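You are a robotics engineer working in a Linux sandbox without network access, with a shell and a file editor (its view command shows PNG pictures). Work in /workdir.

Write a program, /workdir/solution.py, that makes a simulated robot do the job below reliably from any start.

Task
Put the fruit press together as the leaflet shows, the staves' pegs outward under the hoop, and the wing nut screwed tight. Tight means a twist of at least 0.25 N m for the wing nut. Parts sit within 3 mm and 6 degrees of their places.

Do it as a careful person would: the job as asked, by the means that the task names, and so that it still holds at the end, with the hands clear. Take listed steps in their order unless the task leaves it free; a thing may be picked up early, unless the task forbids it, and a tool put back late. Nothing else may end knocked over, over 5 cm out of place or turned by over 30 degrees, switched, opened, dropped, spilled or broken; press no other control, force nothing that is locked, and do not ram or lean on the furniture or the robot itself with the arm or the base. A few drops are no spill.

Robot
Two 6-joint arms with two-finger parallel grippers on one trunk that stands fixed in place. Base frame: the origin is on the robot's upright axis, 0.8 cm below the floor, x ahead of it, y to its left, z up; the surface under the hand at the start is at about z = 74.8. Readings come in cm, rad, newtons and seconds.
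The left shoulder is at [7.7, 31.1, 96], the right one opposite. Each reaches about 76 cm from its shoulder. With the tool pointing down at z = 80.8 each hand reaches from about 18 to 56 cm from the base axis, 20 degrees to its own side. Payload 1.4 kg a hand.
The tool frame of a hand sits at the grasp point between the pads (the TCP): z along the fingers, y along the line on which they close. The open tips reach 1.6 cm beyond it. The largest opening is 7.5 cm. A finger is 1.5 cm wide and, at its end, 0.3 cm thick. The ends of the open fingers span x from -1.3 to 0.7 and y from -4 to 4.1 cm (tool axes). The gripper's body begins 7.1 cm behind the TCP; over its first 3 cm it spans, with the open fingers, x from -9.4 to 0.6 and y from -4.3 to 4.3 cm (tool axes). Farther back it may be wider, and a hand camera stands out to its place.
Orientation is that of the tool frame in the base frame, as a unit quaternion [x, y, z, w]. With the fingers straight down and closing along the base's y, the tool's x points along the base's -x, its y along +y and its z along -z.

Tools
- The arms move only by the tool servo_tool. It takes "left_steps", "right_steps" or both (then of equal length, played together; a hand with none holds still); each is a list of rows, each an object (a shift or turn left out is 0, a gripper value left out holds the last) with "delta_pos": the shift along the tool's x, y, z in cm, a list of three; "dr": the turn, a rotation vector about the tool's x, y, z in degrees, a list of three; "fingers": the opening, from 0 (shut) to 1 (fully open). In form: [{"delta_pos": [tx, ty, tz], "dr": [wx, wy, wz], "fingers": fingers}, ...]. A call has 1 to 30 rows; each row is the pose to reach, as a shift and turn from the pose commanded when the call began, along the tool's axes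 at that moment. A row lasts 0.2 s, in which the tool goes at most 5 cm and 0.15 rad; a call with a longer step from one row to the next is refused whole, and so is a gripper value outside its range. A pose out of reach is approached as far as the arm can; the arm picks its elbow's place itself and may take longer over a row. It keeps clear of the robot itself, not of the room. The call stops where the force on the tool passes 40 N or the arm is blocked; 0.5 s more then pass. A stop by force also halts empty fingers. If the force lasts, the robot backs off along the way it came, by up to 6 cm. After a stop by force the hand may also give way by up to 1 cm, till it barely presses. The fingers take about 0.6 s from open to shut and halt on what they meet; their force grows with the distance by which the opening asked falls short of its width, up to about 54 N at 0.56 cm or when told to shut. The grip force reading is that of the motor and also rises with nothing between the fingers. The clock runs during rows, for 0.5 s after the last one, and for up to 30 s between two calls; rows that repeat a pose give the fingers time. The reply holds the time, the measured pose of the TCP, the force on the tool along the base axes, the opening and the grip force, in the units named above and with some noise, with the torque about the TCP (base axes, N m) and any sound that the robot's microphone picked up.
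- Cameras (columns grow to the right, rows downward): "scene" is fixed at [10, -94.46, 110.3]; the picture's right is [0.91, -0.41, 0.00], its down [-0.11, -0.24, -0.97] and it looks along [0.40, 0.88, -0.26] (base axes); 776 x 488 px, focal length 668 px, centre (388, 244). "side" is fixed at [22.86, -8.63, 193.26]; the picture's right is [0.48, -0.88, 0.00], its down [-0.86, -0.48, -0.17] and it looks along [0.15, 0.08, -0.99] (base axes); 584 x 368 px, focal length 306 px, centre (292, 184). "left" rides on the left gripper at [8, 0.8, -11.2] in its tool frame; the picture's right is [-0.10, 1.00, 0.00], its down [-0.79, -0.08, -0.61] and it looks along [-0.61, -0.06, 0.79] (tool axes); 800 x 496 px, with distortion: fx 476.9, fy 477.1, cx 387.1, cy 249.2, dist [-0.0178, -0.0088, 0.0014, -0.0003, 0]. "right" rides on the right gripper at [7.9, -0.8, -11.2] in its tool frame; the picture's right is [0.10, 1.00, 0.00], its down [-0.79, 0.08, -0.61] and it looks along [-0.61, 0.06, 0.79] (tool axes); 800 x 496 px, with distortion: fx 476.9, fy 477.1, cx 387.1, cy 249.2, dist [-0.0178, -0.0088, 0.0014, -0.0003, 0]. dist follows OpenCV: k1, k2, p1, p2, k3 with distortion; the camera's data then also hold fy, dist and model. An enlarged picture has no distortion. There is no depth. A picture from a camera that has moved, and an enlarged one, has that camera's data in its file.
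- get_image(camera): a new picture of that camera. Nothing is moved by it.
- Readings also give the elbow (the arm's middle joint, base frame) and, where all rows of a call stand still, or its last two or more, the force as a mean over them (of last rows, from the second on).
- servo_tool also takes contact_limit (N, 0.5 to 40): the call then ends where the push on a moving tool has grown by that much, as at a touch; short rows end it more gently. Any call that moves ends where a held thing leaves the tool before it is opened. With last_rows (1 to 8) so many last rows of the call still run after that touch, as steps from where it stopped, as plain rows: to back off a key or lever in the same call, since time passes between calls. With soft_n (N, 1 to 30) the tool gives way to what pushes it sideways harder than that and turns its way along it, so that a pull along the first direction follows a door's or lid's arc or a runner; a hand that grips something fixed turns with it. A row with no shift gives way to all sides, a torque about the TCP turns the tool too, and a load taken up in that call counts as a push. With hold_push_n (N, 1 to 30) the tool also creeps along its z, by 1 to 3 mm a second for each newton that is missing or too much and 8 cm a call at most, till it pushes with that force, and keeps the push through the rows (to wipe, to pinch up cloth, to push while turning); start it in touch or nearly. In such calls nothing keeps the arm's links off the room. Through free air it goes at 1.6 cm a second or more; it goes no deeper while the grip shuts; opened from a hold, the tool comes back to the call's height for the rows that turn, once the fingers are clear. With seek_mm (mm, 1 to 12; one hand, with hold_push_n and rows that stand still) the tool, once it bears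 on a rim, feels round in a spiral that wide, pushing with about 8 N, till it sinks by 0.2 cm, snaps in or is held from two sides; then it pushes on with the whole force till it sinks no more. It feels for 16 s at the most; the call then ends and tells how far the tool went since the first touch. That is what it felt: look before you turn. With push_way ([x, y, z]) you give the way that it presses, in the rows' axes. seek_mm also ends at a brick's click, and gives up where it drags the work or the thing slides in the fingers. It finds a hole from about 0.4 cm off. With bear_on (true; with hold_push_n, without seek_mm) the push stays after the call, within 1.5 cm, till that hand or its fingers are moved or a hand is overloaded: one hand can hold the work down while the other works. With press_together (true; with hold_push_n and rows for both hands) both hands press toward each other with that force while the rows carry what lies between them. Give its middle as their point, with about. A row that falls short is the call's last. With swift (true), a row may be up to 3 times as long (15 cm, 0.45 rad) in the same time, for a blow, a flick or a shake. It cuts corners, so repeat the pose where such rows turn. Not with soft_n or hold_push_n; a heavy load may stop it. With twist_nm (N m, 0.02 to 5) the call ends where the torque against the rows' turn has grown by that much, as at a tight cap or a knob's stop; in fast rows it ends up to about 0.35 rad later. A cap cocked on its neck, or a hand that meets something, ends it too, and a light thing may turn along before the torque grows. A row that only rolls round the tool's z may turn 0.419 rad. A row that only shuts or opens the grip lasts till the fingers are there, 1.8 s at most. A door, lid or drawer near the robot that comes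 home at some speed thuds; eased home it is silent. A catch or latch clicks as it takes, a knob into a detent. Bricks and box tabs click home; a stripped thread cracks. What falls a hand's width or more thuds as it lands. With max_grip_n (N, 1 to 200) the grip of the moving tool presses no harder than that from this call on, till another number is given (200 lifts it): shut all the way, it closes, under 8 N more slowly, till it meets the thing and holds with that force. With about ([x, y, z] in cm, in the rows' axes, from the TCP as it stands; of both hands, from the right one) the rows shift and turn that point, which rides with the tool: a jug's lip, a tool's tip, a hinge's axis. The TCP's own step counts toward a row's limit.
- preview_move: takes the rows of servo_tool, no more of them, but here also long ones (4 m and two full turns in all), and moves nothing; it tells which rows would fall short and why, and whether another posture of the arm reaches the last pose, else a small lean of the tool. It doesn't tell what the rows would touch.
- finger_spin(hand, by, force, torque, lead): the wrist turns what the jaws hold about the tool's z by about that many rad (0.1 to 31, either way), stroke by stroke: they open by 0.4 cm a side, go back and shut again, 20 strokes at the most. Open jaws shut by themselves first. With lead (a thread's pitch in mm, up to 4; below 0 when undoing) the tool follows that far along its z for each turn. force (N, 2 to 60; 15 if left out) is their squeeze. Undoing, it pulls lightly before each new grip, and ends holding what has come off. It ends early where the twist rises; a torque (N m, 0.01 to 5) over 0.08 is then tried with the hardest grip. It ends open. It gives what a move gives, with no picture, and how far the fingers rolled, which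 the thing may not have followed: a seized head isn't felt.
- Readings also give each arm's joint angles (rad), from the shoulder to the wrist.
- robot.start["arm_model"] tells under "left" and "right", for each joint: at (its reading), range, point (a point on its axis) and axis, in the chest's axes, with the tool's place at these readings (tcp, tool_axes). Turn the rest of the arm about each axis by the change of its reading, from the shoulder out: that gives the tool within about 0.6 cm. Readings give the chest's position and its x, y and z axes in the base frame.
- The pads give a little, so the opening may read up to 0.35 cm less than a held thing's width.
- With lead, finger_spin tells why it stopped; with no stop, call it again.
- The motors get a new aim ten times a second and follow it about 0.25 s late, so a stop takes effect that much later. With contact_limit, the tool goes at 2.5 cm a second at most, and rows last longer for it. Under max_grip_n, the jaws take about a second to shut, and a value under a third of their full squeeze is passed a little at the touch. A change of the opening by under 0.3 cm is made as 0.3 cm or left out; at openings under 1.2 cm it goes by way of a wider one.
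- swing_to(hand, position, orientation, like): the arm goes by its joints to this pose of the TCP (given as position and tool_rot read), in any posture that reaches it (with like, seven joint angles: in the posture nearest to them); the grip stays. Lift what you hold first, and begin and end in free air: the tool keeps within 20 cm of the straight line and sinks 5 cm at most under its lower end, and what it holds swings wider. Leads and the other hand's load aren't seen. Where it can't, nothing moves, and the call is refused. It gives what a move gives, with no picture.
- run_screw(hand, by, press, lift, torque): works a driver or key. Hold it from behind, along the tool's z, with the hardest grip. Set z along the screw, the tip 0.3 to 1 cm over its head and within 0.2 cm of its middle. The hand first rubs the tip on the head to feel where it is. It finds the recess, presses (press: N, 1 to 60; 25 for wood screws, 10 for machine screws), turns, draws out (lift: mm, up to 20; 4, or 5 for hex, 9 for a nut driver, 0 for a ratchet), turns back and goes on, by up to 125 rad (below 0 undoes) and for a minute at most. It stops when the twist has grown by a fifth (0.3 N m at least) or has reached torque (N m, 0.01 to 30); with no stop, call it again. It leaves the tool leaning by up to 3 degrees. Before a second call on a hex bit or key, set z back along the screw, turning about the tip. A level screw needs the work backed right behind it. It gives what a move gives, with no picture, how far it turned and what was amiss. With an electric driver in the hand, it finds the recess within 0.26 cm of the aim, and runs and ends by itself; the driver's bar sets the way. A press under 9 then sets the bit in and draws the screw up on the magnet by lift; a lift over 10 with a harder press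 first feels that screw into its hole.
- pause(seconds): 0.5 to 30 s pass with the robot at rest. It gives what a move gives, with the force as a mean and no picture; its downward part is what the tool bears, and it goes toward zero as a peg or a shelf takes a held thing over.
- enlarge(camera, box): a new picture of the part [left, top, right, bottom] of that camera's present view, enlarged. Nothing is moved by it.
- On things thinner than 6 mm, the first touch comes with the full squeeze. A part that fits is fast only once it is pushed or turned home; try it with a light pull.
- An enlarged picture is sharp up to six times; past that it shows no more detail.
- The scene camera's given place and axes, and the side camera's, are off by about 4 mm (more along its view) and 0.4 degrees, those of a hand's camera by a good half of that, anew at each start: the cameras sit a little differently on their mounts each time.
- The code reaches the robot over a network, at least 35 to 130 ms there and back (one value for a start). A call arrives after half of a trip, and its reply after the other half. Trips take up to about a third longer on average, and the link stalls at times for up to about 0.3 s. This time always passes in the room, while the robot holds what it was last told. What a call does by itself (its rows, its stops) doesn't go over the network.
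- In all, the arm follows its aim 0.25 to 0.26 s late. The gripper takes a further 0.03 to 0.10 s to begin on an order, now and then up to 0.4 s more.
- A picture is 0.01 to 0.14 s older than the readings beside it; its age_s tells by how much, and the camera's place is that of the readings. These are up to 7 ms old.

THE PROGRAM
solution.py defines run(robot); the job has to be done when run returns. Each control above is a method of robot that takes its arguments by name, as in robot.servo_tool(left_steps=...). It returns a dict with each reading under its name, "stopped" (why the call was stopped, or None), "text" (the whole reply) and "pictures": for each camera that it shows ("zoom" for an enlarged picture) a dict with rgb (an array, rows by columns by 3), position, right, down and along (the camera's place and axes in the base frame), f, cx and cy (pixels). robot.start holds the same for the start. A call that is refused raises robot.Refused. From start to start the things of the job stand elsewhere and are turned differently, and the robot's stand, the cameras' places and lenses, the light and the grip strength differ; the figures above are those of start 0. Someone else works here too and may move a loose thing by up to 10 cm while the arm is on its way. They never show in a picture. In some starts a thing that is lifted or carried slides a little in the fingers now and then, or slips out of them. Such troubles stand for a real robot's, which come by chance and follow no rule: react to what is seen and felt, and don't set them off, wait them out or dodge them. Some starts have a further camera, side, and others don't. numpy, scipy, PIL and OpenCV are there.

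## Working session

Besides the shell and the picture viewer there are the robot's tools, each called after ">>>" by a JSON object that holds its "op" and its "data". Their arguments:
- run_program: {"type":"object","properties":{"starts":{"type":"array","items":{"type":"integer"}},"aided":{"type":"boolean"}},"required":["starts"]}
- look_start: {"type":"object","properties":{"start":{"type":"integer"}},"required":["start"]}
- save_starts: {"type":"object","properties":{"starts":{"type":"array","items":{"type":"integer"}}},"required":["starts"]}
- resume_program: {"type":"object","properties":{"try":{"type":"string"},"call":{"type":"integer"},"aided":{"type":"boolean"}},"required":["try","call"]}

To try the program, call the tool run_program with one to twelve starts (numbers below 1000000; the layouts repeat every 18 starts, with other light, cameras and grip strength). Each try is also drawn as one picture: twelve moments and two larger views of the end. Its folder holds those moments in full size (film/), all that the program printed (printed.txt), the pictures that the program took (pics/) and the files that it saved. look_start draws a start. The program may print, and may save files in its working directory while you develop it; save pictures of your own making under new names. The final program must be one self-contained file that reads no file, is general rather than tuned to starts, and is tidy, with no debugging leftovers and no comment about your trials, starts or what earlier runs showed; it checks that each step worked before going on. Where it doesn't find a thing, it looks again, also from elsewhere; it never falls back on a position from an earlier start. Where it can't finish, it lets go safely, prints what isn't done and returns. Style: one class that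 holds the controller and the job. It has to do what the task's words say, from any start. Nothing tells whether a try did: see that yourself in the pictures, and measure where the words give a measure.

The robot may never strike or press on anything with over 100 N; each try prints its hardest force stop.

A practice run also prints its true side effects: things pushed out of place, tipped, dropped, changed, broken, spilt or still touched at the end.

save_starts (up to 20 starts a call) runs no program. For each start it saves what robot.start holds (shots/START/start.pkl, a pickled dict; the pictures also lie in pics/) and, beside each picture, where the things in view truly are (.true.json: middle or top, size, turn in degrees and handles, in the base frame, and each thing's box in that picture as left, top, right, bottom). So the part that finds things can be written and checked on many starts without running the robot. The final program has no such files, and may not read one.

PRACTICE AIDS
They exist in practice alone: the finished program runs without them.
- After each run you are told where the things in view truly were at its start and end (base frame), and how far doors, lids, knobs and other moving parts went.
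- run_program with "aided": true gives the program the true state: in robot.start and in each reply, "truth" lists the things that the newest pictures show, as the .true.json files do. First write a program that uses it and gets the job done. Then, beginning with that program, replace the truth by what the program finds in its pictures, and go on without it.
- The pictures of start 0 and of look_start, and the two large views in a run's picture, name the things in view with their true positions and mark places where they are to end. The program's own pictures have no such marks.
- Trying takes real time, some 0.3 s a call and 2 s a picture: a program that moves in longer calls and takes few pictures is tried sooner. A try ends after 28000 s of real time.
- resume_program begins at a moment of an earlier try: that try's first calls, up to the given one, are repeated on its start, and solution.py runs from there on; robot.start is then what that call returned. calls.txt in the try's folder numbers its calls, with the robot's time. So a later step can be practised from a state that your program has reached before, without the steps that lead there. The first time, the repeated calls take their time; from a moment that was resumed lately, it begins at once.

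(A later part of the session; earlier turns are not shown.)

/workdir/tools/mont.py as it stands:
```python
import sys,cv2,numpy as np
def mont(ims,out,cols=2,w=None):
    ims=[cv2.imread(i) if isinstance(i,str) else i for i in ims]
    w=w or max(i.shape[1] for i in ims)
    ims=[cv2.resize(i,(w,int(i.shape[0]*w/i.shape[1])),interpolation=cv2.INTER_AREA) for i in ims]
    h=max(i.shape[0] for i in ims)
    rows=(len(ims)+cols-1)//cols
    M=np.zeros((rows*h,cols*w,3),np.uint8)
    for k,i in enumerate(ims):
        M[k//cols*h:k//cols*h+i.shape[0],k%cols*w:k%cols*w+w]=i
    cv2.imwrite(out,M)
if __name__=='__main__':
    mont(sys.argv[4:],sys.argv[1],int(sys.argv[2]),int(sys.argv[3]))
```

```bash
cd /workdir && ./lg 030_start96 200 | awk -F'[][|]' '$2>=700' | head -90
```

```text
[707|446|244]   try 0 aim [0. 0.] hover [ 0.04 -0.03  1.96] -> [0.01 0.02 0.38 0.18 0.17 0.16] [0.5, -0.6, 3.0]
[708|447|244]   down 0 [-0.02 -0.06  0.04  0.1   0.28 -0.09] [0.6, 0.0, 7.5]
[713|453|247]   peg 0.36 -0.01 1.37
[713|453|247]   LEFT stave [-0.03  0.03  0.04  0.02  0.24  0.04]
[713|453|247] plan stave 9.7 [('l', [60.0, 15.0], 30, 1.0), ('l', [28.0, 2.0], 30, 1.0)]
[720|456|248]   peg 0.46 -0.13 1.59
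[728|462|249]   in hand [ 0.03 -0.01  0.05  0.25  0.06  0.21]
[737|465|250]   in hand [ 0.04 -0.    0.04  0.19  0.18  0.22]
[747|473|253]   try 0 aim [0. 0.] hover [-0.04 -0.02  1.79] -> [ 0.03 -0.02  0.38  0.14  0.31 -0.  ] [0.1, -1.0, 2.5]
[748|474|253]   down 0 [ 0.07 -0.02 -0.01 -0.37  0.46  0.2 ] [-0.4, 2.1, 6.4]
[753|480|256]   peg 1.17 -0.01 2.18
[753|480|256]   LEFT stave [-0.01 -0.04  0.04 -0.57 -0.04 -0.06]
[753|480|256] plan stave 13.8 [('l', [58.0, 4.0], 40, 1.0), ('l', [48.0, 18.0], 40, 1.0), ('l', [48.0, 18.0], 10, 1.0), ('l', [31.0, 5.0], 10, 1.0)]
[760|483|257]   peg 0.3 -0.13 1.42
[772|490|257] MISSED stave
[772|491|258]   peg 0.35 -0.07 1.42
[772|491|258] plan stave 16.4 [('l', [58.0, 4.0], 50, 1.0), ('l', [48.0, 18.0], 50, 1.0), ('l', [48.0, 18.0], 10, 1.0), ('l', [31.0, 5.0], 10, 1.0)]
[775|493|259]   peg 0.34 -0.27 1.61
[782|498|260]   in hand [ 0.18  0.04  0.12 -0.16  0.3   0.19]
[785|500|261]   in hand [ 0.2   0.04  0.15 -0.17  0.68  0.24]
[794|506|262]   peg 0.18 -0.15 1.32
[794|506|262] plan stave 6.3 [('l', [48.0, 18.0], 10, 1.0), ('l', [31.0, 5.0], 10, 1.0)]
[801|509|263]   peg 0.48 -0.11 1.59
[811|516|264]   in hand [-0.24  0.    0.07  0.35 -0.41 -0.07]
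[816|518|265]   in hand [-0.26 -0.    0.12  0.29 -0.23 -0.07]
[821|523|268]   try 0 aim [0. 0.] hover [ 0.09 -0.03  1.78] -> [ 0.04  0.04  0.51 -0.06  0.05 -0.12] [-0.2, 1.6, 2.0]
[823|524|268]   down 0 [ 0.04  0.03  0.    0.09  0.02 -0.26] [1.4, -0.4, 7.4]
[827|530|271]   peg 0.47 0.08 1.39
[827|530|271]   LEFT stave [-0.06  0.01  0.03 -0.04  0.47 -0.25]
[827|530|271] CHECKPOINT before hoop 530
[827|530|271] plan hoop 8.9 [('l', [56.0, 38.0], 10, 1.4), ('l', [34.0, 0.0], 10, 1.4)]
[844|540|273]   refit hoop 0.58 0.46 [-0.  -0.1 -0.   0.4  0.3 -0.2]
[844|540|273]   in hand [-0.02  0.05  0.02 -0.24  0.55  0.26]
[849|542|274]   in hand [-0.16  0.04  0.09 -0.35  1.73  0.13]
[860|551|277]   try 0 aim [0. 0.] hover [-0.02 -0.11  3.23] -> [-0.    0.07  2.31  0.18 -0.14 -0.04] [8.1, -7.6, 1.9]
[863|552|277]   down 0 [-0.17 -0.01  0.49 -0.56  0.33 -0.1 ] [0.3, -1.6, 3.6]
[865|553|277]   down 3 [-0.29  0.06 -0.07 -0.01  0.39 -0.05] [-0.7, 0.2, 4.7]
[870|559|280]   LEFT hoop [-0.42  0.14  0.03  0.17 -0.4  -0.46]
[870|559|280] plan hoop 8.0 [('r', [33.0, 0.0], 10, 1.4), ('r', [34.0, 0.0], 10, 1.4)]
[886|564|281]   refit hoop 0.53 0.54 [-0.1 -0.1 -0.   1.1 -0.9 -0.7]
[893|569|282]   refit hoop 0.47 0.48 [-0.7  0.3 -0.  -1.7 -5.4  0.1]
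[893|569|282]   in hand [0. 0. 0. 0. 0. 0.]
[901|572|283]   in hand [-0.24 -0.01  0.02 -0.19  0.89 -0.02]
[913|581|286]   try 0 aim [0. 0.] hover [-0.01  0.35  3.56] -> [ 0.43  0.84  3.12  2.11 -0.85 -0.01] [3.6, 4.4, 9.3]
[926|590|289]   try 1 aim [-0.17 -0.34] hover [-0.27 -0.48  3.25] -> [-0.35  0.18  2.71  1.27  0.48  0.3 ] [1.2, 0.6, 5.0]
[934|597|292]   try 2 aim [ 0.06 -0.19] hover [ 0.03 -0.25  3.28] -> [-0.25 -0.32  2.19 -0.47  0.46  0.13] [0.8, 0.9, 3.0]
[936|598|292]   down 0 [-0.45 -0.06  0.84  0.16  0.66  0.2 ] [-0.1, -0.3, 5.0]
[938|599|292]   down 3 [-0.36 -0.02  0.39  0.28  0.79 -0.02] [-1.0, 0.8, 6.3]
[939|600|292]   down 6 [-0.48 -0.06  0.16  0.25  0.91  0.11] [0.9, 1.5, 8.3]
[945|606|295]   LEFT hoop [-0.66  0.1   0.22 -0.08  0.27  0.04]
[964|614|298]   poked [-0.12 -0.06 -0.07] [0.0, 0.6, 1.1]
[966|615|298]   poked [-0.11  0.03 -0.24] [-1.0, -0.2, 5.3]
[970|616|298]   poked [0.13 0.04 0.18] [1.1, -0.6, -2.4]
[972|620|301] pressed hoop 0.22 [-0.69  0.13  0.14 -1.07 -2.43  0.38]
[972|620|301] LOOK FOR stave [39. -1.  2.] 4
[992|630|306] CHECKPOINT look 630
[992|630|309]   peg 0.08 1.0 -0.92
[992|630|309]   found [40.4  0.9  8.4] [-0.62  0.12  0.78] [0.81 0.86]
[1012|637|312]   poked [ 0.16  0.09 -0.02] [0.3, 1.3, 2.8]
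[1014|638|312]   poked [-0.03 -0.03 -0.05] [0.7, -0.7, 5.9]
[1019|639|312]   poked [-0.14  0.12 -0.04] [-0.1, -0.1, -3.1]
[1020|643|315] pressed hoop 0.13 [-0.62  0.07  0.11  0.14 -0.63  1.32]
[1020|643|315] UNDO hoop for stave
[1020|643|315] plan hoop 8.7 [('r', [33.0, 0.0], 9, 1.4), ('r', [34.0, -31.0], 10, 1.4)]
[1031|646|316]   refit hoop 0.49 0.48 [-0.1  0.   0.1 -0.1 -0.6  0.3]
[1038|650|317]   refit hoop 0.47 0.48 [-0.1  0.1 -0.   0.3 -1.2  0.4]
[1038|650|317]   in hand [0. 0. 0. 0. 0. 0.]
[1045|653|318]   in hand [-0.11 -0.1   0.08 -0.09  0.39 -0.28]
[1053|659|319] plan stave 8.4 [('l', [40.0, 1.0], 49, 1.0), ('l', [39.0, -1.0], 10, 1.0)]
[1065|663|320]   peg 0.36 0.03 1.24
[1071|667|321]   in hand [-0.02  0.    0.02  0.07 -0.22  0.11]
[1074|669|322]   in hand [-0.    0.    0.03  0.04  0.03 -0.04]
[1086|678|325]   try 0 aim [0. 0.] hover [0.09 0.01 1.91] -> [-0.09 -0.01  0.61  0.32 -0.21  0.01] [-0.8, 0.3, 2.0]
[1088|679|325]   down 0 [-0.04  0.11 -0.07 -0.09 -0.16  0.17] [0.4, -0.3, 5.0]
[1093|685|328]   peg 0.66 0.01 1.65
[1093|685|328]   LEFT stave [-0.05  0.04  0.02  0.34  0.05  0.03]
[1093|685|328] CHECKPOINT stuck 685
[1102|687|328] CHECKPOINT end 687
[1102|687|328] END real 1262 cpu 102
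```

View /workdir/runs/030_start96/film.png

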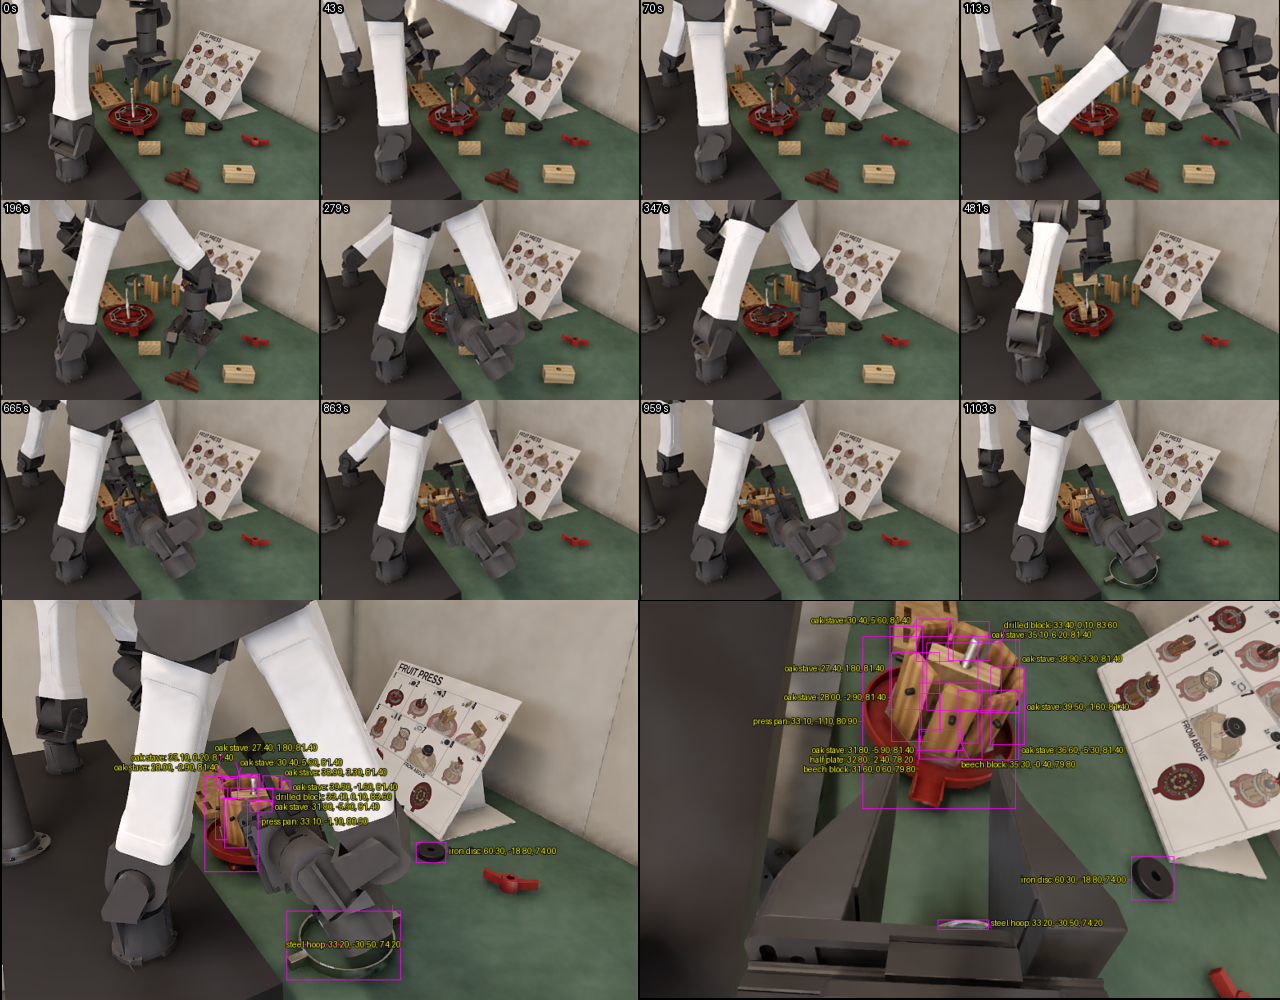

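```bash
cd /workdir && python3 tools/mont.py tmp/a.jpg 3 1800 runs/030_start96/dbg/{271,274,275,276,277,278,279,280,281}.jpg; awk -F'[][|]' '$2>=827 && $2<=872' runs/030_start96/log.txt | cut -c1-220
```

```text
[827|527|268]    follow left [-4. -7.  1.  0. -2. -2.] [ -6. -38. -17.  18.   1. -10.] [0.08 0.07 0.22]
[827|530|268]    fits [('pan', 0.79, 0.07)]
[827|530|269]    fits [('pan', 0.67, 0.2)]
[827|530|270]    fits [('pan', 0.76, 0.09)]
[827|530|271]   watch stave [[0.89, 0.41], [0.68, 0.2], [0.85, 0.17]]
[827|530|271]   peg 0.47 0.08 1.39
[827|530|271]   LEFT stave [-0.06  0.01  0.03 -0.04  0.47 -0.25]
[827|530|271] CHECKPOINT before hoop 530
[827|530|271] plan hoop 8.9 [('l', [56.0, 38.0], 10, 1.4), ('l', [34.0, 0.0], 10, 1.4)]
[827|530|271]    route 0 0.0 2.25 [2.3 3.3]
[833|532|271]    follow left [ 3. -8.  2. -9.  4.  2.] [ -4.  23. -18. -21. -14.  -9.] [ 0.27 -0.06  0.34]
[833|533|271]    fits [('pan', 0.45, 0.05)]
[833|533|272]   watch hoop [[0.65, 0.25]]
[836|534|272]    follow left [ 1. -5.  1. -3. -3. -2.] [ -5.  24.  18. -23. -15.   7.] [ 0.14 -0.09  0.2 ]
[836|534|272]    settle [ 0.15 -0.09  0.19] 0.4
[837|535|272]    follow left [0. 1. 7. 3. 0. 0.] [-5. 25.  9. 18. 13. 10.] [-0.33 -0.01 -0.2 ]
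[837|535|272]    settle [-0.34 -0.   -0.2 ] 0.6
[839|536|272]    follow left [  1.  -1. -11.  -2.  -2.  -1.] [ -5.  16. -18. -22.   8.   5.] [ 0.43 -0.07  0.3 ]
[839|536|272]    settle [ 0.43 -0.07  0.29] 0.8
[841|537|272]    follow left [-0.  1.  1.  7. -1.  1.] [-5. 25. 17. 17. 13. 10.] [-0.25 -0.02 -0.1 ]
[842|538|272]   gripped 1.35 1.4 58.2
[844|539|272]    follow left [ 1.  9.  0. -3. -1.  2.] [ -3. -37. -16.  16.  -7.   9.] [-0.1  -0.05 -0.45]
[844|540|272]    fits [('pan', 0.59, 0.06), ('dis', 0.29, 0.16)]
[844|540|273]   watch hoop [[0.59, 0.26]]
[844|540|273]   refit hoop 0.58 0.46 [-0.  -0.1 -0.   0.4  0.3 -0.2]
[844|540|273]   in hand [-0.02  0.05  0.02 -0.24  0.55  0.26]
[844|540|273]    route 0 0.0 4.2 [4.2 3.6]
[849|541|273]    follow left [  7.  17. -12.   5.  -3.   3.] [  5.  25.  17. -22.  13.   9.] [-0.2  -0.31 -0.48]
[849|542|273]    fits []
[849|542|274]   watch hoop [[0.7, 0.26]]
[849|542|274]   in hand [-0.16  0.04  0.09 -0.35  1.73  0.13]
[851|543|274]    follow left [ 4.  0.  5. -5.  1.  5.] [  3. -37.  19. -23.  13.  -2.] [-0.12 -0.15 -0.14]
[851|546|274]    fits []
[851|546|275]    fits [('pan', 0.67, 0.21), ('rac', 0.46, 0.03)]
[851|546|276]    fits [('pan', 0.68, 0.07)]
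[851|546|277]   watch hoop [[0.62, 0.27], [0.69, 0.65], [0.72, 0.38]]
[851|546|277]    settle [-0.33 -0.06  0.02] 1.6
[854|547|277]    follow left [  5. -10.  14. -11.   4.   1.] [ -5.  23. -16.  16. -15. -10.] [-0.1  -0.13  0.11]
[854|547|277]    settle [-0.07 -0.11  0.06] 0.5
[855|548|277]    follow left [ 3. -8. 10. -5.  0. -3.] [ -6.  25. -18.  18. -15. -10.] [-0.12 -0.03  0.1 ]
[855|548|277]    settle [-0.11  0.01  0.08] 0.3
[856|549|277]    follow left [  2.   5. -19.  13.  -0.   1.] [ -7.  27. -20.  19. -16.   9.] [-0.   -0.16  0.26]
[856|549|277]    settle [-0.   -0.15  0.26] 0.1
[858|550|277]    follow left [ 1.  1.  1. -3. -3.  0.] [ -7. -37.  18. -22.  -9. -10.] [-0.04 -0.11 -0.08]
[860|551|277]    follow left [ 0. -3. -7.  9.  4. -1.] [ -7. -37.  18. -21.  13. -10.] [0.01 0.06 0.32]
[860|551|277]   try 0 aim [0. 0.] hover [-0.02 -0.11  3.23] -> [-0.    0.07  2.31  0.18 -0.14 -0.04] [8.1, -7.6, 1.9]
[863|552|277]    follow left [ -2. -10. -12.  23. -12.  -2.] [ -4.  26.  18. -21. -15.   9.] [-0.16  0.02  0.78]
[863|552|277]   down 0 [-0.17 -0.01  0.49 -0.56  0.33 -0.1 ] [0.3, -1.6, 3.6]
[865|553|277]    follow left [ 1. -8.  6.  8. -3.  0.] [  4.  26.  18. -21.  13.   9.] [-0.26  0.12  0.23]
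[865|553|277]   down 3 [-0.29  0.06 -0.07 -0.01  0.39 -0.05] [-0.7, 0.2, 4.7]
[870|556|277]    follow left [-3.  5. -9.  1. -1. -1.] [ -7.  -0. -18.  17.  -3. -10.] [0.21 0.01 0.01]
[870|559|277]    fits []
[870|559|278]    fits [('pan', 0.67, 0.21)]
[870|559|279]    fits [('pan', 0.74, 0.09)]
[870|559|280]   watch hoop [[0.86, 0.08], [0.72, 0.41], [0.67, 0.14]]
[870|559|280]   LEFT hoop [-0.42  0.14  0.03  0.17 -0.4  -0.46]
[870|559|280] plan hoop 8.0 [('r', [33.0, 0.0], 10, 1.4), ('r', [34.0, 0.0], 10, 1.4)]
[870|559|280]    route 0 0.0 2.27 [2.3 6. ]
```

View /workdir/tmp/a.jpg

```text
read_image /workdir/tmp/a.jpg failed: ret.returncode=1, ret.stderr=b'convert: the picture is 5400x3393 pixels; each side may be at most 4096\n'
```

```bash
cd /workdir && cat src/j_hands.py
```

```text
    # ------------------------------------------------------------ handling

    def opening(self, arm, thing, grip, gap):
        return self.openings(arm, thing, over(thing.pose), grip[None], gap,
                             self.scenery(thing, *self.arms))[0][0]

    def settle(self, arm, tool, point, tolerance, tries=5):
        """Corrects the arm until a point (tool axes) is where it would be with this tool pose."""
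        for _ in range(tries):
            miss = apply(arm.pose, point) - apply(tool, point)
            self.note("   settle", miss.round(2), round(apart(arm.pose, tool)[1] / DEG, 1), level=2)  # DEV
            if length(miss * (1, 1, 0.6)) < tolerance and apart(arm.pose, tool)[1] < 0.03:
                return True
            if not self.follow(arm, self.line(arm, tool), pace=0.5):
                break
        return False

    def watch(self, arm, thing, spread, helpers=False):
        """Looks at a part that may have moved by about so much. Tells whether it was seen."""
        about = PAD if thing is arm.load else None
        self.loosen(thing, spread, about)
        names = [self.other(arm).name, "scene"] * helpers
        views = [self.picture(arm.name)] + [self.close_up(name, thing.pose[:3, 3], 24) for name in names]
        views, fits = [view for view in views if view], []
        for view in views:
            self.observe(view, thing)
            fits += [thing.fit] * bool(thing.fit)
        self.note("  watch", thing.kind.name, np.round([(f.support, f.weight) for f in fits], 2).tolist(), level=2)  # DEV
        support = sum(fit.support * fit.weight for fit in fits) / sum([1e-3] + [fit.weight for fit in fits])
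        seen = support > 0.62 or self.refit(thing, views, 4 * np.array(spread), about, support)
        if seen and thing.kind is STAVE and thing is not arm.load:
            self.check_peg(thing, views)
        return seen

    def refit(self, thing, views, spread, about, support):
        """Tries whether a thing that fits badly stands somewhat otherwise than thought."""
        shifts = np.diag(spread) if about is None else lever(thing.local[:3, 3] - about) * spread
        shifts = thing.slopes[:, thing.slot] @ shifts
        self.prepare(views, thing)
        best = try_around(thing.kind, thing.pose, views, shifts)
        self.note("  refit", thing.kind.name, round(support, 2), round(best.support, 2), (difference(best.pose, thing.pose) * [1, 1, 1, 57, 57, 57]).round(1), level=1)  # DEV
        if best.support > max(FOUND, support + 0.05):
            self.attach(thing, thing.parent, best.pose, 0.25 * spread)
            for view in views:
                self.observe(view, thing)
        return max(support, best.support) > FOUND

    def take(self, carry):
        """Takes hold of a part. Tells whether the hand has it."""
        arm, thing = carry.arm, carry.thing
        thing.local, thing.fumbled = thing.local @ carry.twin, thing.fumbled + 1
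        self.refresh()
        if not self.approach(arm, self.postures(arm, raised(thing.pose, HOVER) @ carry.grip), gap=FULL_GAP):
            return False
        expected = thing.pose
        if not self.watch(arm, thing, SHIFT) and thing.fumbled < 3:
            thing.lost = True
            return False
        if np.dot(apart(thing.pose, expected), (1, 1.5)) > 1.7:
            return False
        tool = thing.pose @ carry.grip
        self.follow(arm, self.line(arm, raised(tool, 3.2), tool), pace=0.3,
                    gap=self.opening(arm, thing, carry.grip, carry.gap))
        self.settle(arm, tool, PAD, 0.15, 3)
        self.set_gap(arm, 0)
        self.note("  gripped", arm.gap, carry.gap, self.reply[arm.name + "_grasp_force"], level=2)  # DEV
        if abs(arm.gap + 0.1 - carry.gap) > 0.4:
            self.set_gap(arm, carry.gap + 1.5)
            self.follow(arm, self.line(arm, raised(tool, HOVER)), pace=0.4)
            self.note("MISSED", thing.kind.name, level=0)  # DEV
            thing.lost = not self.watch(arm, thing, SHIFT + DROP)
            return False
        slip = difference(inverse(tool) @ arm.pose, np.eye(4)) * (1, 0, 1, 0, 1, 0)
        self.attach(thing, arm, arm.pose @ inverse(carry.grip @ nudged(np.eye(4), slip)), np.zeros(6))
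        self.loosen(thing, [0.15, 0.08, 0.15, 0.015, 0.03, 0.02], PAD)
        arm.load, thing.fumbled = thing, 0
        return True

    def holding(self, arm, carry):
        """Tells whether the part is still in the jaws; if not, it has to be looked for."""
        if arm.load and arm.gap < carry.gap - 0.55:
            self.note("SLIPPED", arm.load.kind.name, arm.load.pose[:3, 3].round(1), level=0)  # DEV
            self.attach(arm.load, None, arm.load.pose, np.ones(6))
            arm.load.lost, arm.load = True, None
        return arm.load is not None

    def bring(self, arm, frames, **options):
        """Moves the held part through poses."""
        return self.follow(arm, self.line(arm, *(frames @ inverse(arm.load.local))), **options)

    def release(self, carry, parent):
        """Lets go, draws back and looks how the part stands."""
        arm, thing = carry.arm, carry.thing
        self.relax(arm)
        opening = self.opening(arm, thing, inverse(thing.local), carry.gap)
        self.attach(thing, parent, thing.pose, DROP / 2)
        arm.load = None
        self.set_gap(arm, opening)
        self.follow(arm, self.line(arm, raised(arm.pose, HOVER)), pace=0.35)
        for part in self.things:
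            if part.parent is parent is self.pan:
                self.loosen(part, DROP / 5)
                part.leeway = min(part.leeway + 0.07, 1.05)
        thing.lost = not self.watch(arm, thing, DROP, parent is not None)

    def fetch(self, carry):
        """Picks a part up and brings it over its site. Tells whether it is there, in the hand."""
        arm, thing = carry.arm, carry.thing
        if not self.take(carry):
            return False
        before = thing.local  # DEV
        self.follow(arm, self.line(arm, raised(arm.pose, self.lift_for(thing))), pace=0.4, rest=0)
        arrived = False
        for _ in range(4):
            if not self.holding(arm, carry):
                return False
            self.watch(arm, thing, SLIDE)
            self.note("  in hand", (difference(thing.local, before) * [1, 1, 1, 57, 57, 57]).round(2))  # DEV
            if arrived:
                break
            arrived = self.approach(arm, self.postures(arm, carry.site[0] @ inverse(thing.local)))
        if self.pan.unseen:
            self.watch(arm, thing, SLIDE / 2, helpers=True)
        if self.pan.unseen > 1:
            self.find_lost()
        elif arrived:
            return True
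        self.put_aside(arm)
        return False

    def lift_for(self, thing):
        """How far a part has to rise before it is free to travel."""
        x, y, z = (inverse(self.pan.pose) @ thing.pose)[:3, 3]
        return max(HOVER, SPINDLE_TOP + 3.5 - z) if np.hypot(x, y) < 1 else HOVER

    def in_the_way(self, thing, moves):
        """The things that a thing would come close to if it slid through these moves."""
        frames = inverse(moves @ thing.pose)[:, None]
        return [other for other in self.known() if other is not thing and other.parent is None
                and distance_to(thing.kind.blocks, moved(frames @ other.pose, other.kind.outline)).min()
                < (1.5 if other.kind.mass else 0.5)]

    def finger_path(self, arm, thing, push):
        """The postures that lead the shut fingers' tip along a push, or None."""
        away = unit((thing.pose[:3, 3] - self.foot(arm)) * (1, 1, 0))
        tips = [push.tips[0] + 5 * UP - 2 * away, *push.tips, push.tips[-1] + 5 * UP - 2 * away]
        hands = [turn(heading(away) + swerve) @ turn(np.pi - slant, Y) @ turn(roll) @ pose(-1.5 * UP)
                 for swerve in (-0.3, 0, 0.3) for slant in np.arange(0, 1.3, 0.1) for roll in circle(12)]
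        paths = self.postures(arm, np.array([[pose(tip) @ hand for tip in tips] for hand in hands]))
        options, others = [], self.scenery(thing, *self.arms)
        for path in paths[slack(arm.chain, paths).min(1) > 0.04]:
            before, after = (self.clearance(arm, path, 0, [altered(thing, pose=frame)])
                             for frame in (thing.pose, push.moves[-1] @ thing.pose))
            if min(before[:2].min(), self.clearance(arm, path, 0, others).min()) > 0.4:
                height = (self.tools(arm, path[2]) @ HAND_CORNERS[2:].T)[2].min()
                options.append((before[2] + after[-3] + 0.05 * height, path))
        return max(options, key=lambda option: option[0])[1] if options else None

    def poke(self, arm, thing, push, path):
        """Does a push along a path of postures. Tells whether the part was there for it."""
        expected = thing.pose
        if not self.approach(arm, path[0], gap=FULL_GAP):
            return False
        thing.lost = not self.watch(arm, thing, SHIFT, thing.parent is self.pan)
        if thing.lost or apart(thing.pose, expected)[0] > 0.5:
            return False
        self.set_gap(arm, 0.1)
        for part, force in ((path[1:3], 0), (path[2:-2], 1), (path[-2:], 0)):
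            arm.force = force * push.force
            self.follow(arm, part, pace=0.2, free=False)
            self.note("  poked", (arm.pose - self.tools(arm, part[-1]))[:3, 3].round(2), self.reply[arm.name + "_contact_force"])  # DEV
        return True

    def nudge(self, thing):
        """Pushes a part that no hand can grip, so that it comes to lie better."""
        arm, expected = self.nearer_arm(thing.pose), thing.pose
        away = unit((expected[:3, 3] - self.foot(arm)) * (1, 1, 0))
        pushes = [*pulls(thing, -away)] + [*swivels(thing)] * (thing.kind is not DISC)
        pushes = [push for push in pushes if self.table[cell_of((push.moves[-1] @ expected)[:3, 3])[:2]] > 5]

        def awkwardness(push):
            frame = pose(2 * away) @ push.moves[-1] @ expected
            sites = np.array([over(frame @ twin) for twin in thing.kind.twins])
            return min(self.reach_costs(arm, sites, thing.kind.grips).min(), 9) \
                + 0.15 * abs(length(frame[:3, 3] - self.foot(arm)) - 37) + 0.6 * length(push.force)

        for push in sorted(pushes, key=awkwardness):
            path = None if self.in_the_way(thing, push.moves[1:]) else self.finger_path(arm, thing, push)
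            if path is not None:
                break
        else:
            raise Stuck(f"no hand can get the {thing.kind.name} to its place")
        self.note("nudge", thing.kind.name, difference(push.moves[-1] @ expected, expected).round(1), path[2].round(2), level=0)  # DEV
        if self.poke(arm, thing, push, path):
            self.attach(thing, None, push.moves[-1] @ thing.pose, SHIFT)
            self.go_to_best(arm, *self.viewpoints(arm, thing.pose[:3, 3], (33, 39)), gap=FULL_GAP)
            thing.lost = True

    def put_down(self, carry):
        arm, goal = carry.arm, carry.site[-1]
        self.bring(arm, np.array([raised(goal, 0.8)]), pace=0.35, rest=0)
        self.bring(arm, np.array([raised(goal, -0.3)]), pace=0.15, free=False)
        self.release(carry, None)

    def put_aside(self, arm):
        """Puts what a hand holds on a free spot of the table, at worst as it hangs in the jaws."""
        thing = arm.load
        self.note("PUT ASIDE", thing.kind.name, level=0)  # DEV
        grips = SimpleNamespace(tools=inverse(thing.local)[None], costs=np.zeros(1))
        lowest = max(apply(thing.local, thing.kind.outline)[:, 2].max(), 2)
        obstacles = self.scenery(thing, *self.arms)
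        for rests in (None, [raised(FLIPS[0] @ thing.local, lowest)]):
            sites = np.reshape(self.free_sites(thing, rests=rests), (-1, 3, 4, 4))
            costs = self.reach_costs(arm, sites, grips)[:, 0]
            for site in sites[np.argsort(costs)[:np.isfinite(costs).sum()]]:
                if self.openings(arm, thing, site, grips.tools, arm.gap, obstacles)[1] > 0 \
                        and self.approach(arm, self.postures(arm, site[0] @ grips.tools[0])):
                    thing.fumbled += 1
                    self.put_down(SimpleNamespace(arm=arm, thing=thing, site=site, gap=arm.gap + 0.1))
                    return
        raise Stuck(f"there is no free way for the {thing.kind.name}")

    def nearest(self, thing, seat):
        """The pose of a part in a seat, the way round in which it now is."""
        frames = self.pan.pose @ seat.local @ thing.kind.twins
        return frames[apart(frames, thing.pose)[1].argmin()]

    def offset(self, thing, seat):
        """The step from a seat to a part, in the pan's axes."""
        return difference(*(inverse(self.pan.pose) @ [thing.pose, self.nearest(thing, seat)]))

    def press_home(self, arm, seat):
        """Pushes the held part down from the mouth of its seat. Tells how far it is short."""
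        for push in (0, 3, 6):
            arm.force = -push * UP
            self.bring(arm, raised(self.nearest(arm.load, seat), -0.35)[None], pace=0.2, free=False)
            self.note("  down", push, (self.offset(arm.load, seat) * [1, 1, 1, 57, 57, 57]).round(2), self.reply[arm.name + "_contact_force"])  # DEV
            short = self.offset(arm.load, seat)[2]
            if short < 0.2:
                break
        arm.force = np.zeros(3)
        return short

    def insert(self, carry, seat):
        """Lowers the held part into its seat, anew where it lands on a rim. Tells if it is in."""
        arm, thing = carry.arm, carry.thing
        aim = np.zeros(3)

        def at(height):
            return self.pan.pose @ pose(aim + height * UP) @ seat.local

        site = self.site_of(seat, self.pan.pose)
        self.bring(arm, np.array([site[1], at(seat.depth + 0.6)]), pace=0.3)
        for attempt in range(10):
            if not self.holding(arm, carry):
                return False
            self.watch(arm, thing, SLIDE / 2, helpers=True)
            if attempt:
                self.bring(arm, np.array([at(seat.depth + 0.9)]), pace=0.3)
            tip = apply(thing.local, -UP * thing.kind.rests[0][2, 3])
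            self.settle(arm, at(seat.depth + 0.4) @ inverse(thing.local), tip, 0.08, 4)
            hover = self.offset(thing, seat)  # DEV
            self.bring(arm, np.array([at(seat.depth - 0.9)]), pace=0.12, free=False)
            miss = self.offset(thing, seat)[:3]
            self.note("  try", attempt, "aim", aim[:2].round(2), "hover", hover[:3].round(2), "->", (self.offset(thing, seat) * [1, 1, 1, 57, 57, 57]).round(2), self.reply[arm.name + "_contact_force"])  # DEV
            if miss[2] < seat.depth - 0.4 and self.press_home(arm, seat) < (1.9 if seat.kind is HOOP else 0.3):
                return True
            aim = (0.4 * (aim - miss) + 0.015 * attempt * self.chance.normal(size=3)) * (1, 1, 0)
        self.bring(arm, site[1::-1], pace=0.3)
        if self.holding(arm, carry):
            self.put_aside(arm)
        return False
```

```bash
cd /workdir && python3 tools/mont.py tmp/a.jpg 3 600 runs/030_start96/dbg/{271,274,275,276,277,278,279,280,281}.jpg; cat src/c_parts.py | sed -n 1,155p
```

```text
# ---------------------------------------------------------------- the things on the table

def both(size):
    return -size, size


def rectangle(x, y, z):
    return [(x, y, z), (-x, y, z), (-x, -y, z), (x, -y, z)]


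def rest_poses(shape, twins):
    """The ways in which a shape can lie on the table, upright first; its origin is its middle."""
    planes, rests = ConvexHull(shape.corners).equations, []
    for plane in sorted(planes, key=lambda plane: (plane[2] > -0.9999, -plane[3])):
        up, height = -plane[:3], -plane[3]
        rest = raised(inverse(facing((0, 0, 0), up, Y if abs(up[1]) < 0.7 else X)), height)
        sole = apply(inverse(rest), [(0.08 * height + 0.05) * level(angle) for angle in circle(8)])
        steady = (sole @ planes[:, :3].T + planes[:, 3]).max() < 1e-6
        if steady and all(old[2, :3] @ twin[:3, :3] @ up < 0.97 for old in rests for twin in twins):
            rests.append(rest)
    return rests


def grips_for(pinches, twins):
    """All ways to hold a part: the tool's pose in its axes, the jaws' gap and a cost."""
    jaws = {}
    for (point, axis, gap, cost), twin, sign in itertools.product(pinches, twins, (-1, 1)):
        frame = twin @ facing(point, X if axis is UP else -UP, sign * axis)
        jaws[tuple(frame[:3, 1::2].round(3).flat)] = frame, gap, cost
    slants = [turn(angle, Y) @ pose(-PAD) for angle in circle(36)]
    tools = np.array([frame @ slant for frame, _, _ in jaws.values() for slant in slants])
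    gaps, costs = (np.repeat([jaw[k] for jaw in jaws.values()], len(slants)) for k in (1, 2))
    return SimpleNamespace(tools=tools, gaps=gaps, costs=costs)


def make_kind(name, stuff, solids, blocks, pinches=(), twins=(), mass=0.0, spacing=0.25):
    """A kind of thing. A pinch is a point, the way that the jaws close, their gap and a cost."""
    shape, twins = make_shape(solids, spacing), np.array([np.eye(4), *twins])
    some = spread_out(shape.points, 3 * spacing)
    return SimpleNamespace(
        name=name, stuff=stuff, shape=shape, blocks=blocks, twins=twins, mass=mass,
        grips=grips_for(pinches, twins[:4]),
        rests=rest_poses(shape, twins) if mass else [np.eye(4)], size=length(shape.corners).max(),
        outline=shape.points[some], outward=unit(shape.sides[some].sum(1)))


PAD = np.array([-0.35, 0, 0.75])
FLIPS = [turn(np.pi, axis) for axis in (X, Y, UP)]
FLOOR, SLOT_TOP, SPINDLE_TOP, PITCH = 3.0, 4.4, 15.0, 0.175
PLATE_MIDDLE = np.array([0, 2.3, 0.95])


def pan_kind():
    solids = [lathe([(9.36, 2.52), (9.6, 4.16), (9.22, 4.16), (9.1, FLOOR)], 64, RED),
              lathe([(0.6, FLOOR), (0.6, 14.82), (0.48, 14.94)], 16, STEEL),
              box(both(4.56), both(0.1), (FLOOR, 3.94), RED),
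              box(both(1.65), (-12.15, -9.3), (2.52, 2.88), RED)]
    solids += [box((k * 1.36, k * 1.65), (-12.15, -9.3), (2.88, 3.91), RED) for k in (-1, 1)]
    corner = [(4.98, 1.92), (6.69, 1.92), (6.69, 2.77), (6.09, 3.37), (4.88, 2.16)]
    socket = [box(xs, both(1.92), (FLOOR, 4.35), MIRROR, STEEL) for xs in ((4.98, 5.31), (6.36, 6.69))]
    socket.append(prism(corner, FLOOR, 4.35, MIRROR, STEEL))
    solids += [placed(turn(angle), solid) for angle in circle(8) for solid in socket]
    blocks = [column(9.6, (0, FLOOR)), column(9.6, (0, 4.2), 0.4), column(7, (0, SLOT_TOP), 2),
              column(0.6, (0, SPINDLE_TOP)), block(both(1.65), (-12.2, -9.4), (2.5, 4))]
    pinches = [(5.5 * UP, level(angle), 1.2, 0) for angle in circle(24)[:12]]
    return make_kind("pan", RED, solids, blocks, pinches, spacing=0.4)


def plate_kind():
    outline = [4.87 * level(angle)[:2] for angle in np.linspace(0.051, np.pi - 0.051, 25)]
    outline += [(-0.74, 0.25), (-0.74, 0.73), (0.74, 0.73), (0.74, 0.25)]
    handle = both(0.67), (1.36, 4.24), (1.37, 3.54)
    solids = [prism(outline, 0.03, 1.37, DARKWOOD), box(*handle, DARKWOOD)]
    blocks = [block(both(x), (0.25, y), (0, 1.4)) for x, y in ((4.8, 2.2), (4, 3.7), (2.6, 4.8))]
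    blocks = np.array(blocks + [block(*handle)]) - np.r_[PLATE_MIDDLE, np.zeros(5)]
    pinches = [((0, 0.7, 2), X, 1.4, 0), ((0, 1.4, 2), X, 1.4, 0.3), ((0, 0.5, 2), Y, 2.9, 1)]
    return make_kind("half plate", DARKWOOD, [placed(pose(-PLATE_MIDDLE), s) for s in solids],
                     blocks, pinches, mass=0.04)


def beech_kind():
    pinches = [((0, 2.3, 1.3), X, 2.2, 0), ((0, 0, 1.3), X, 2.2, 0), ((0, 0, 1.1), Y, 7, 4),
               ((0.3, 0, 0), UP, 4, 0), ((0.3, 2.3, 0), UP, 4, 0.5)]
    return make_kind("beech block", BEECH, [box(both(1.07), both(3.46), both(1.94), BEECH)],
                     [block(both(1.1), both(3.5), both(2))], pinches, FLIPS, 0.045)


def drilled_kind():
    half = [0.68 * level(angle)[:2] for angle in np.linspace(np.pi / 2, -np.pi / 2, 11)]
    half += [(0, -1.68), (3.97, -1.68), (3.97, 1.68), (0, 1.68)]
    solids = [placed(turn(angle), prism(half, -1.75, 1.75, BEECH)) for angle in circle(2)]
    pinches = [((0, 0, 0.6), Y, 3.4, 0), ((2.8, 0, 0.6), Y, 3.4, 1), ((1.8, 0.5, 0), UP, 3.6, 0)]
    return make_kind("drilled block", BEECH, solids, [block(both(4), both(1.7), both(1.8))],
                     pinches, FLIPS, 0.065)


def stave_kind():
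    solids = [loft([rectangle(1.89, 0.5, -4.96), rectangle(1.89, 0.5, 4.37),
                    rectangle(1.65, 0.29, 4.92)], OAK),
              placed(pose((0, 0, 1.73), rot(X * np.pi / 2)),
                     lathe([(0.33, 0.5), (0.33, 1.32)], 12, PEG))]
    blocks = [block(both(1.9), both(0.5), both(5)), block(both(0.33), (-1.35, 0), (1.4, 2.1))]
    pinches = [((0, 0, 3.5), Y, 1, 0), ((0, 0, 3.5), X, 3.8, 1.5), ((0, 0, 0), X, 3.8, 1.5)]
    pinches += [((0, y, 1), X, 3.8, 2) for y in both(0.7)]
    return make_kind("stave", OAK, solids, blocks, pinches, mass=0.03)


def hoop_kind():
    lugs = [((k * 6.9, k * 9.57), both(0.68), both(0.76)) for k in (-1, 1)]
    solids = [lathe([(6.68, -0.78), (7.04, -0.78), (7.04, 0.78), (6.68, 0.78)], 64, BAND, True)]
    solids += [box(*lug, BAND, STEEL) for lug in lugs]
    blocks = [column(7.04, both(0.8), 0.36)] + [block(*lug) for lug in lugs]
    pinches = [((8.4, 0, z), Y, 1.4, 2 * z) for z in (0.25, 0.6)]
    return make_kind("hoop", BAND, solids, blocks, pinches, FLIPS, 0.2, 0.35)


def disc_kind():
    profile = [(0.64, -0.56), (2.69, -0.56), (2.69, 0.45), (2.59, 0.55), (0.64, 0.55)]
    twins = [turn(angle) @ flip for angle in circle(24) for flip in (np.eye(4), FLIPS[0])]
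    return make_kind("disc", BLACK, [lathe(profile, 36, BLACK, True)], [column(2.7, both(0.6))],
                     [((0, 0, z), Y, 5.4, z) for z in (0.45, 0.75)], twins[1:], 0.19, 0.2)


def nut_kind():
    wing = loft([[(x, -y, low), (x, y, low), (x, y, low + 1.5), (x, -y, low + 1.5)]
                 for x, y, low in ((1.2, 0.59, -0.9), (4.37, 0.43, -0.11))], GLOSS)
    hub = lathe([(0.63, -1.47), (1.41, -1.47), (1.41, 0.7), (1.3, 0.86), (0.63, 0.86)], 24, GLOSS, True)
    blocks = [column(1.4, (-1.5, 0.9)), block(both(4.4), both(0.55), (-0.9, 1.4))]
    pinches = [((0, 0, -0.1), level(flat * DEG), 2.8, cost) for flat, cost in ((67.5, 0), (112.5, 0.8))]
    return make_kind("wing nut", RED, [hub, wing, placed(FLIPS[2], wing)], blocks,
                     pinches, FLIPS[2:], 0.12, 0.2)


def rack_kind():
    ys, zs = [-5.49, -4.09, -2.91, 2.91, 4.09, 5.49], (0, 1.32)
    xs = [-13] + [6.2 * k + x for k in (-1.5, -0.5, 0.5, 1.5) for x in both(1.98)] + [13]
    solids = [box(both(13), ys[i:i + 2], zs, BEECH) for i in (0, 2, 4)]
    solids += [box(xs[j:j + 2], ys[i:i + 2], zs, BEECH) for i in (1, 3) for j in range(0, 10, 2)]
    solids.append(box(both(12), both(4.5), (0, 0.4), BEECH))
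    return make_kind("rack", BEECH, solids, [block(both(13), both(5.5), (0, 1.4))], spacing=0.6)


def leaflet_kind():
    """The leaflet's board, with its origin in the middle of its lower edge."""
    board = both(21), (0, 30), (-0.4, 0)
    kind = make_kind("leaflet", PAPER, [box(*board, PAPER)], [block(*board[:2], (-20, 0))], spacing=1)
    kind.rests = [raised(turn(60 * DEG, X), 0.4)]
    return kind


PAN, PLATE, BLOCK, DRILLED = pan_kind(), plate_kind(), beech_kind(), drilled_kind()
STAVE, HOOP, DISC, NUT = stave_kind(), hoop_kind(), disc_kind(), nut_kind()
RACK, LEAFLET = rack_kind(), leaflet_kind()
```

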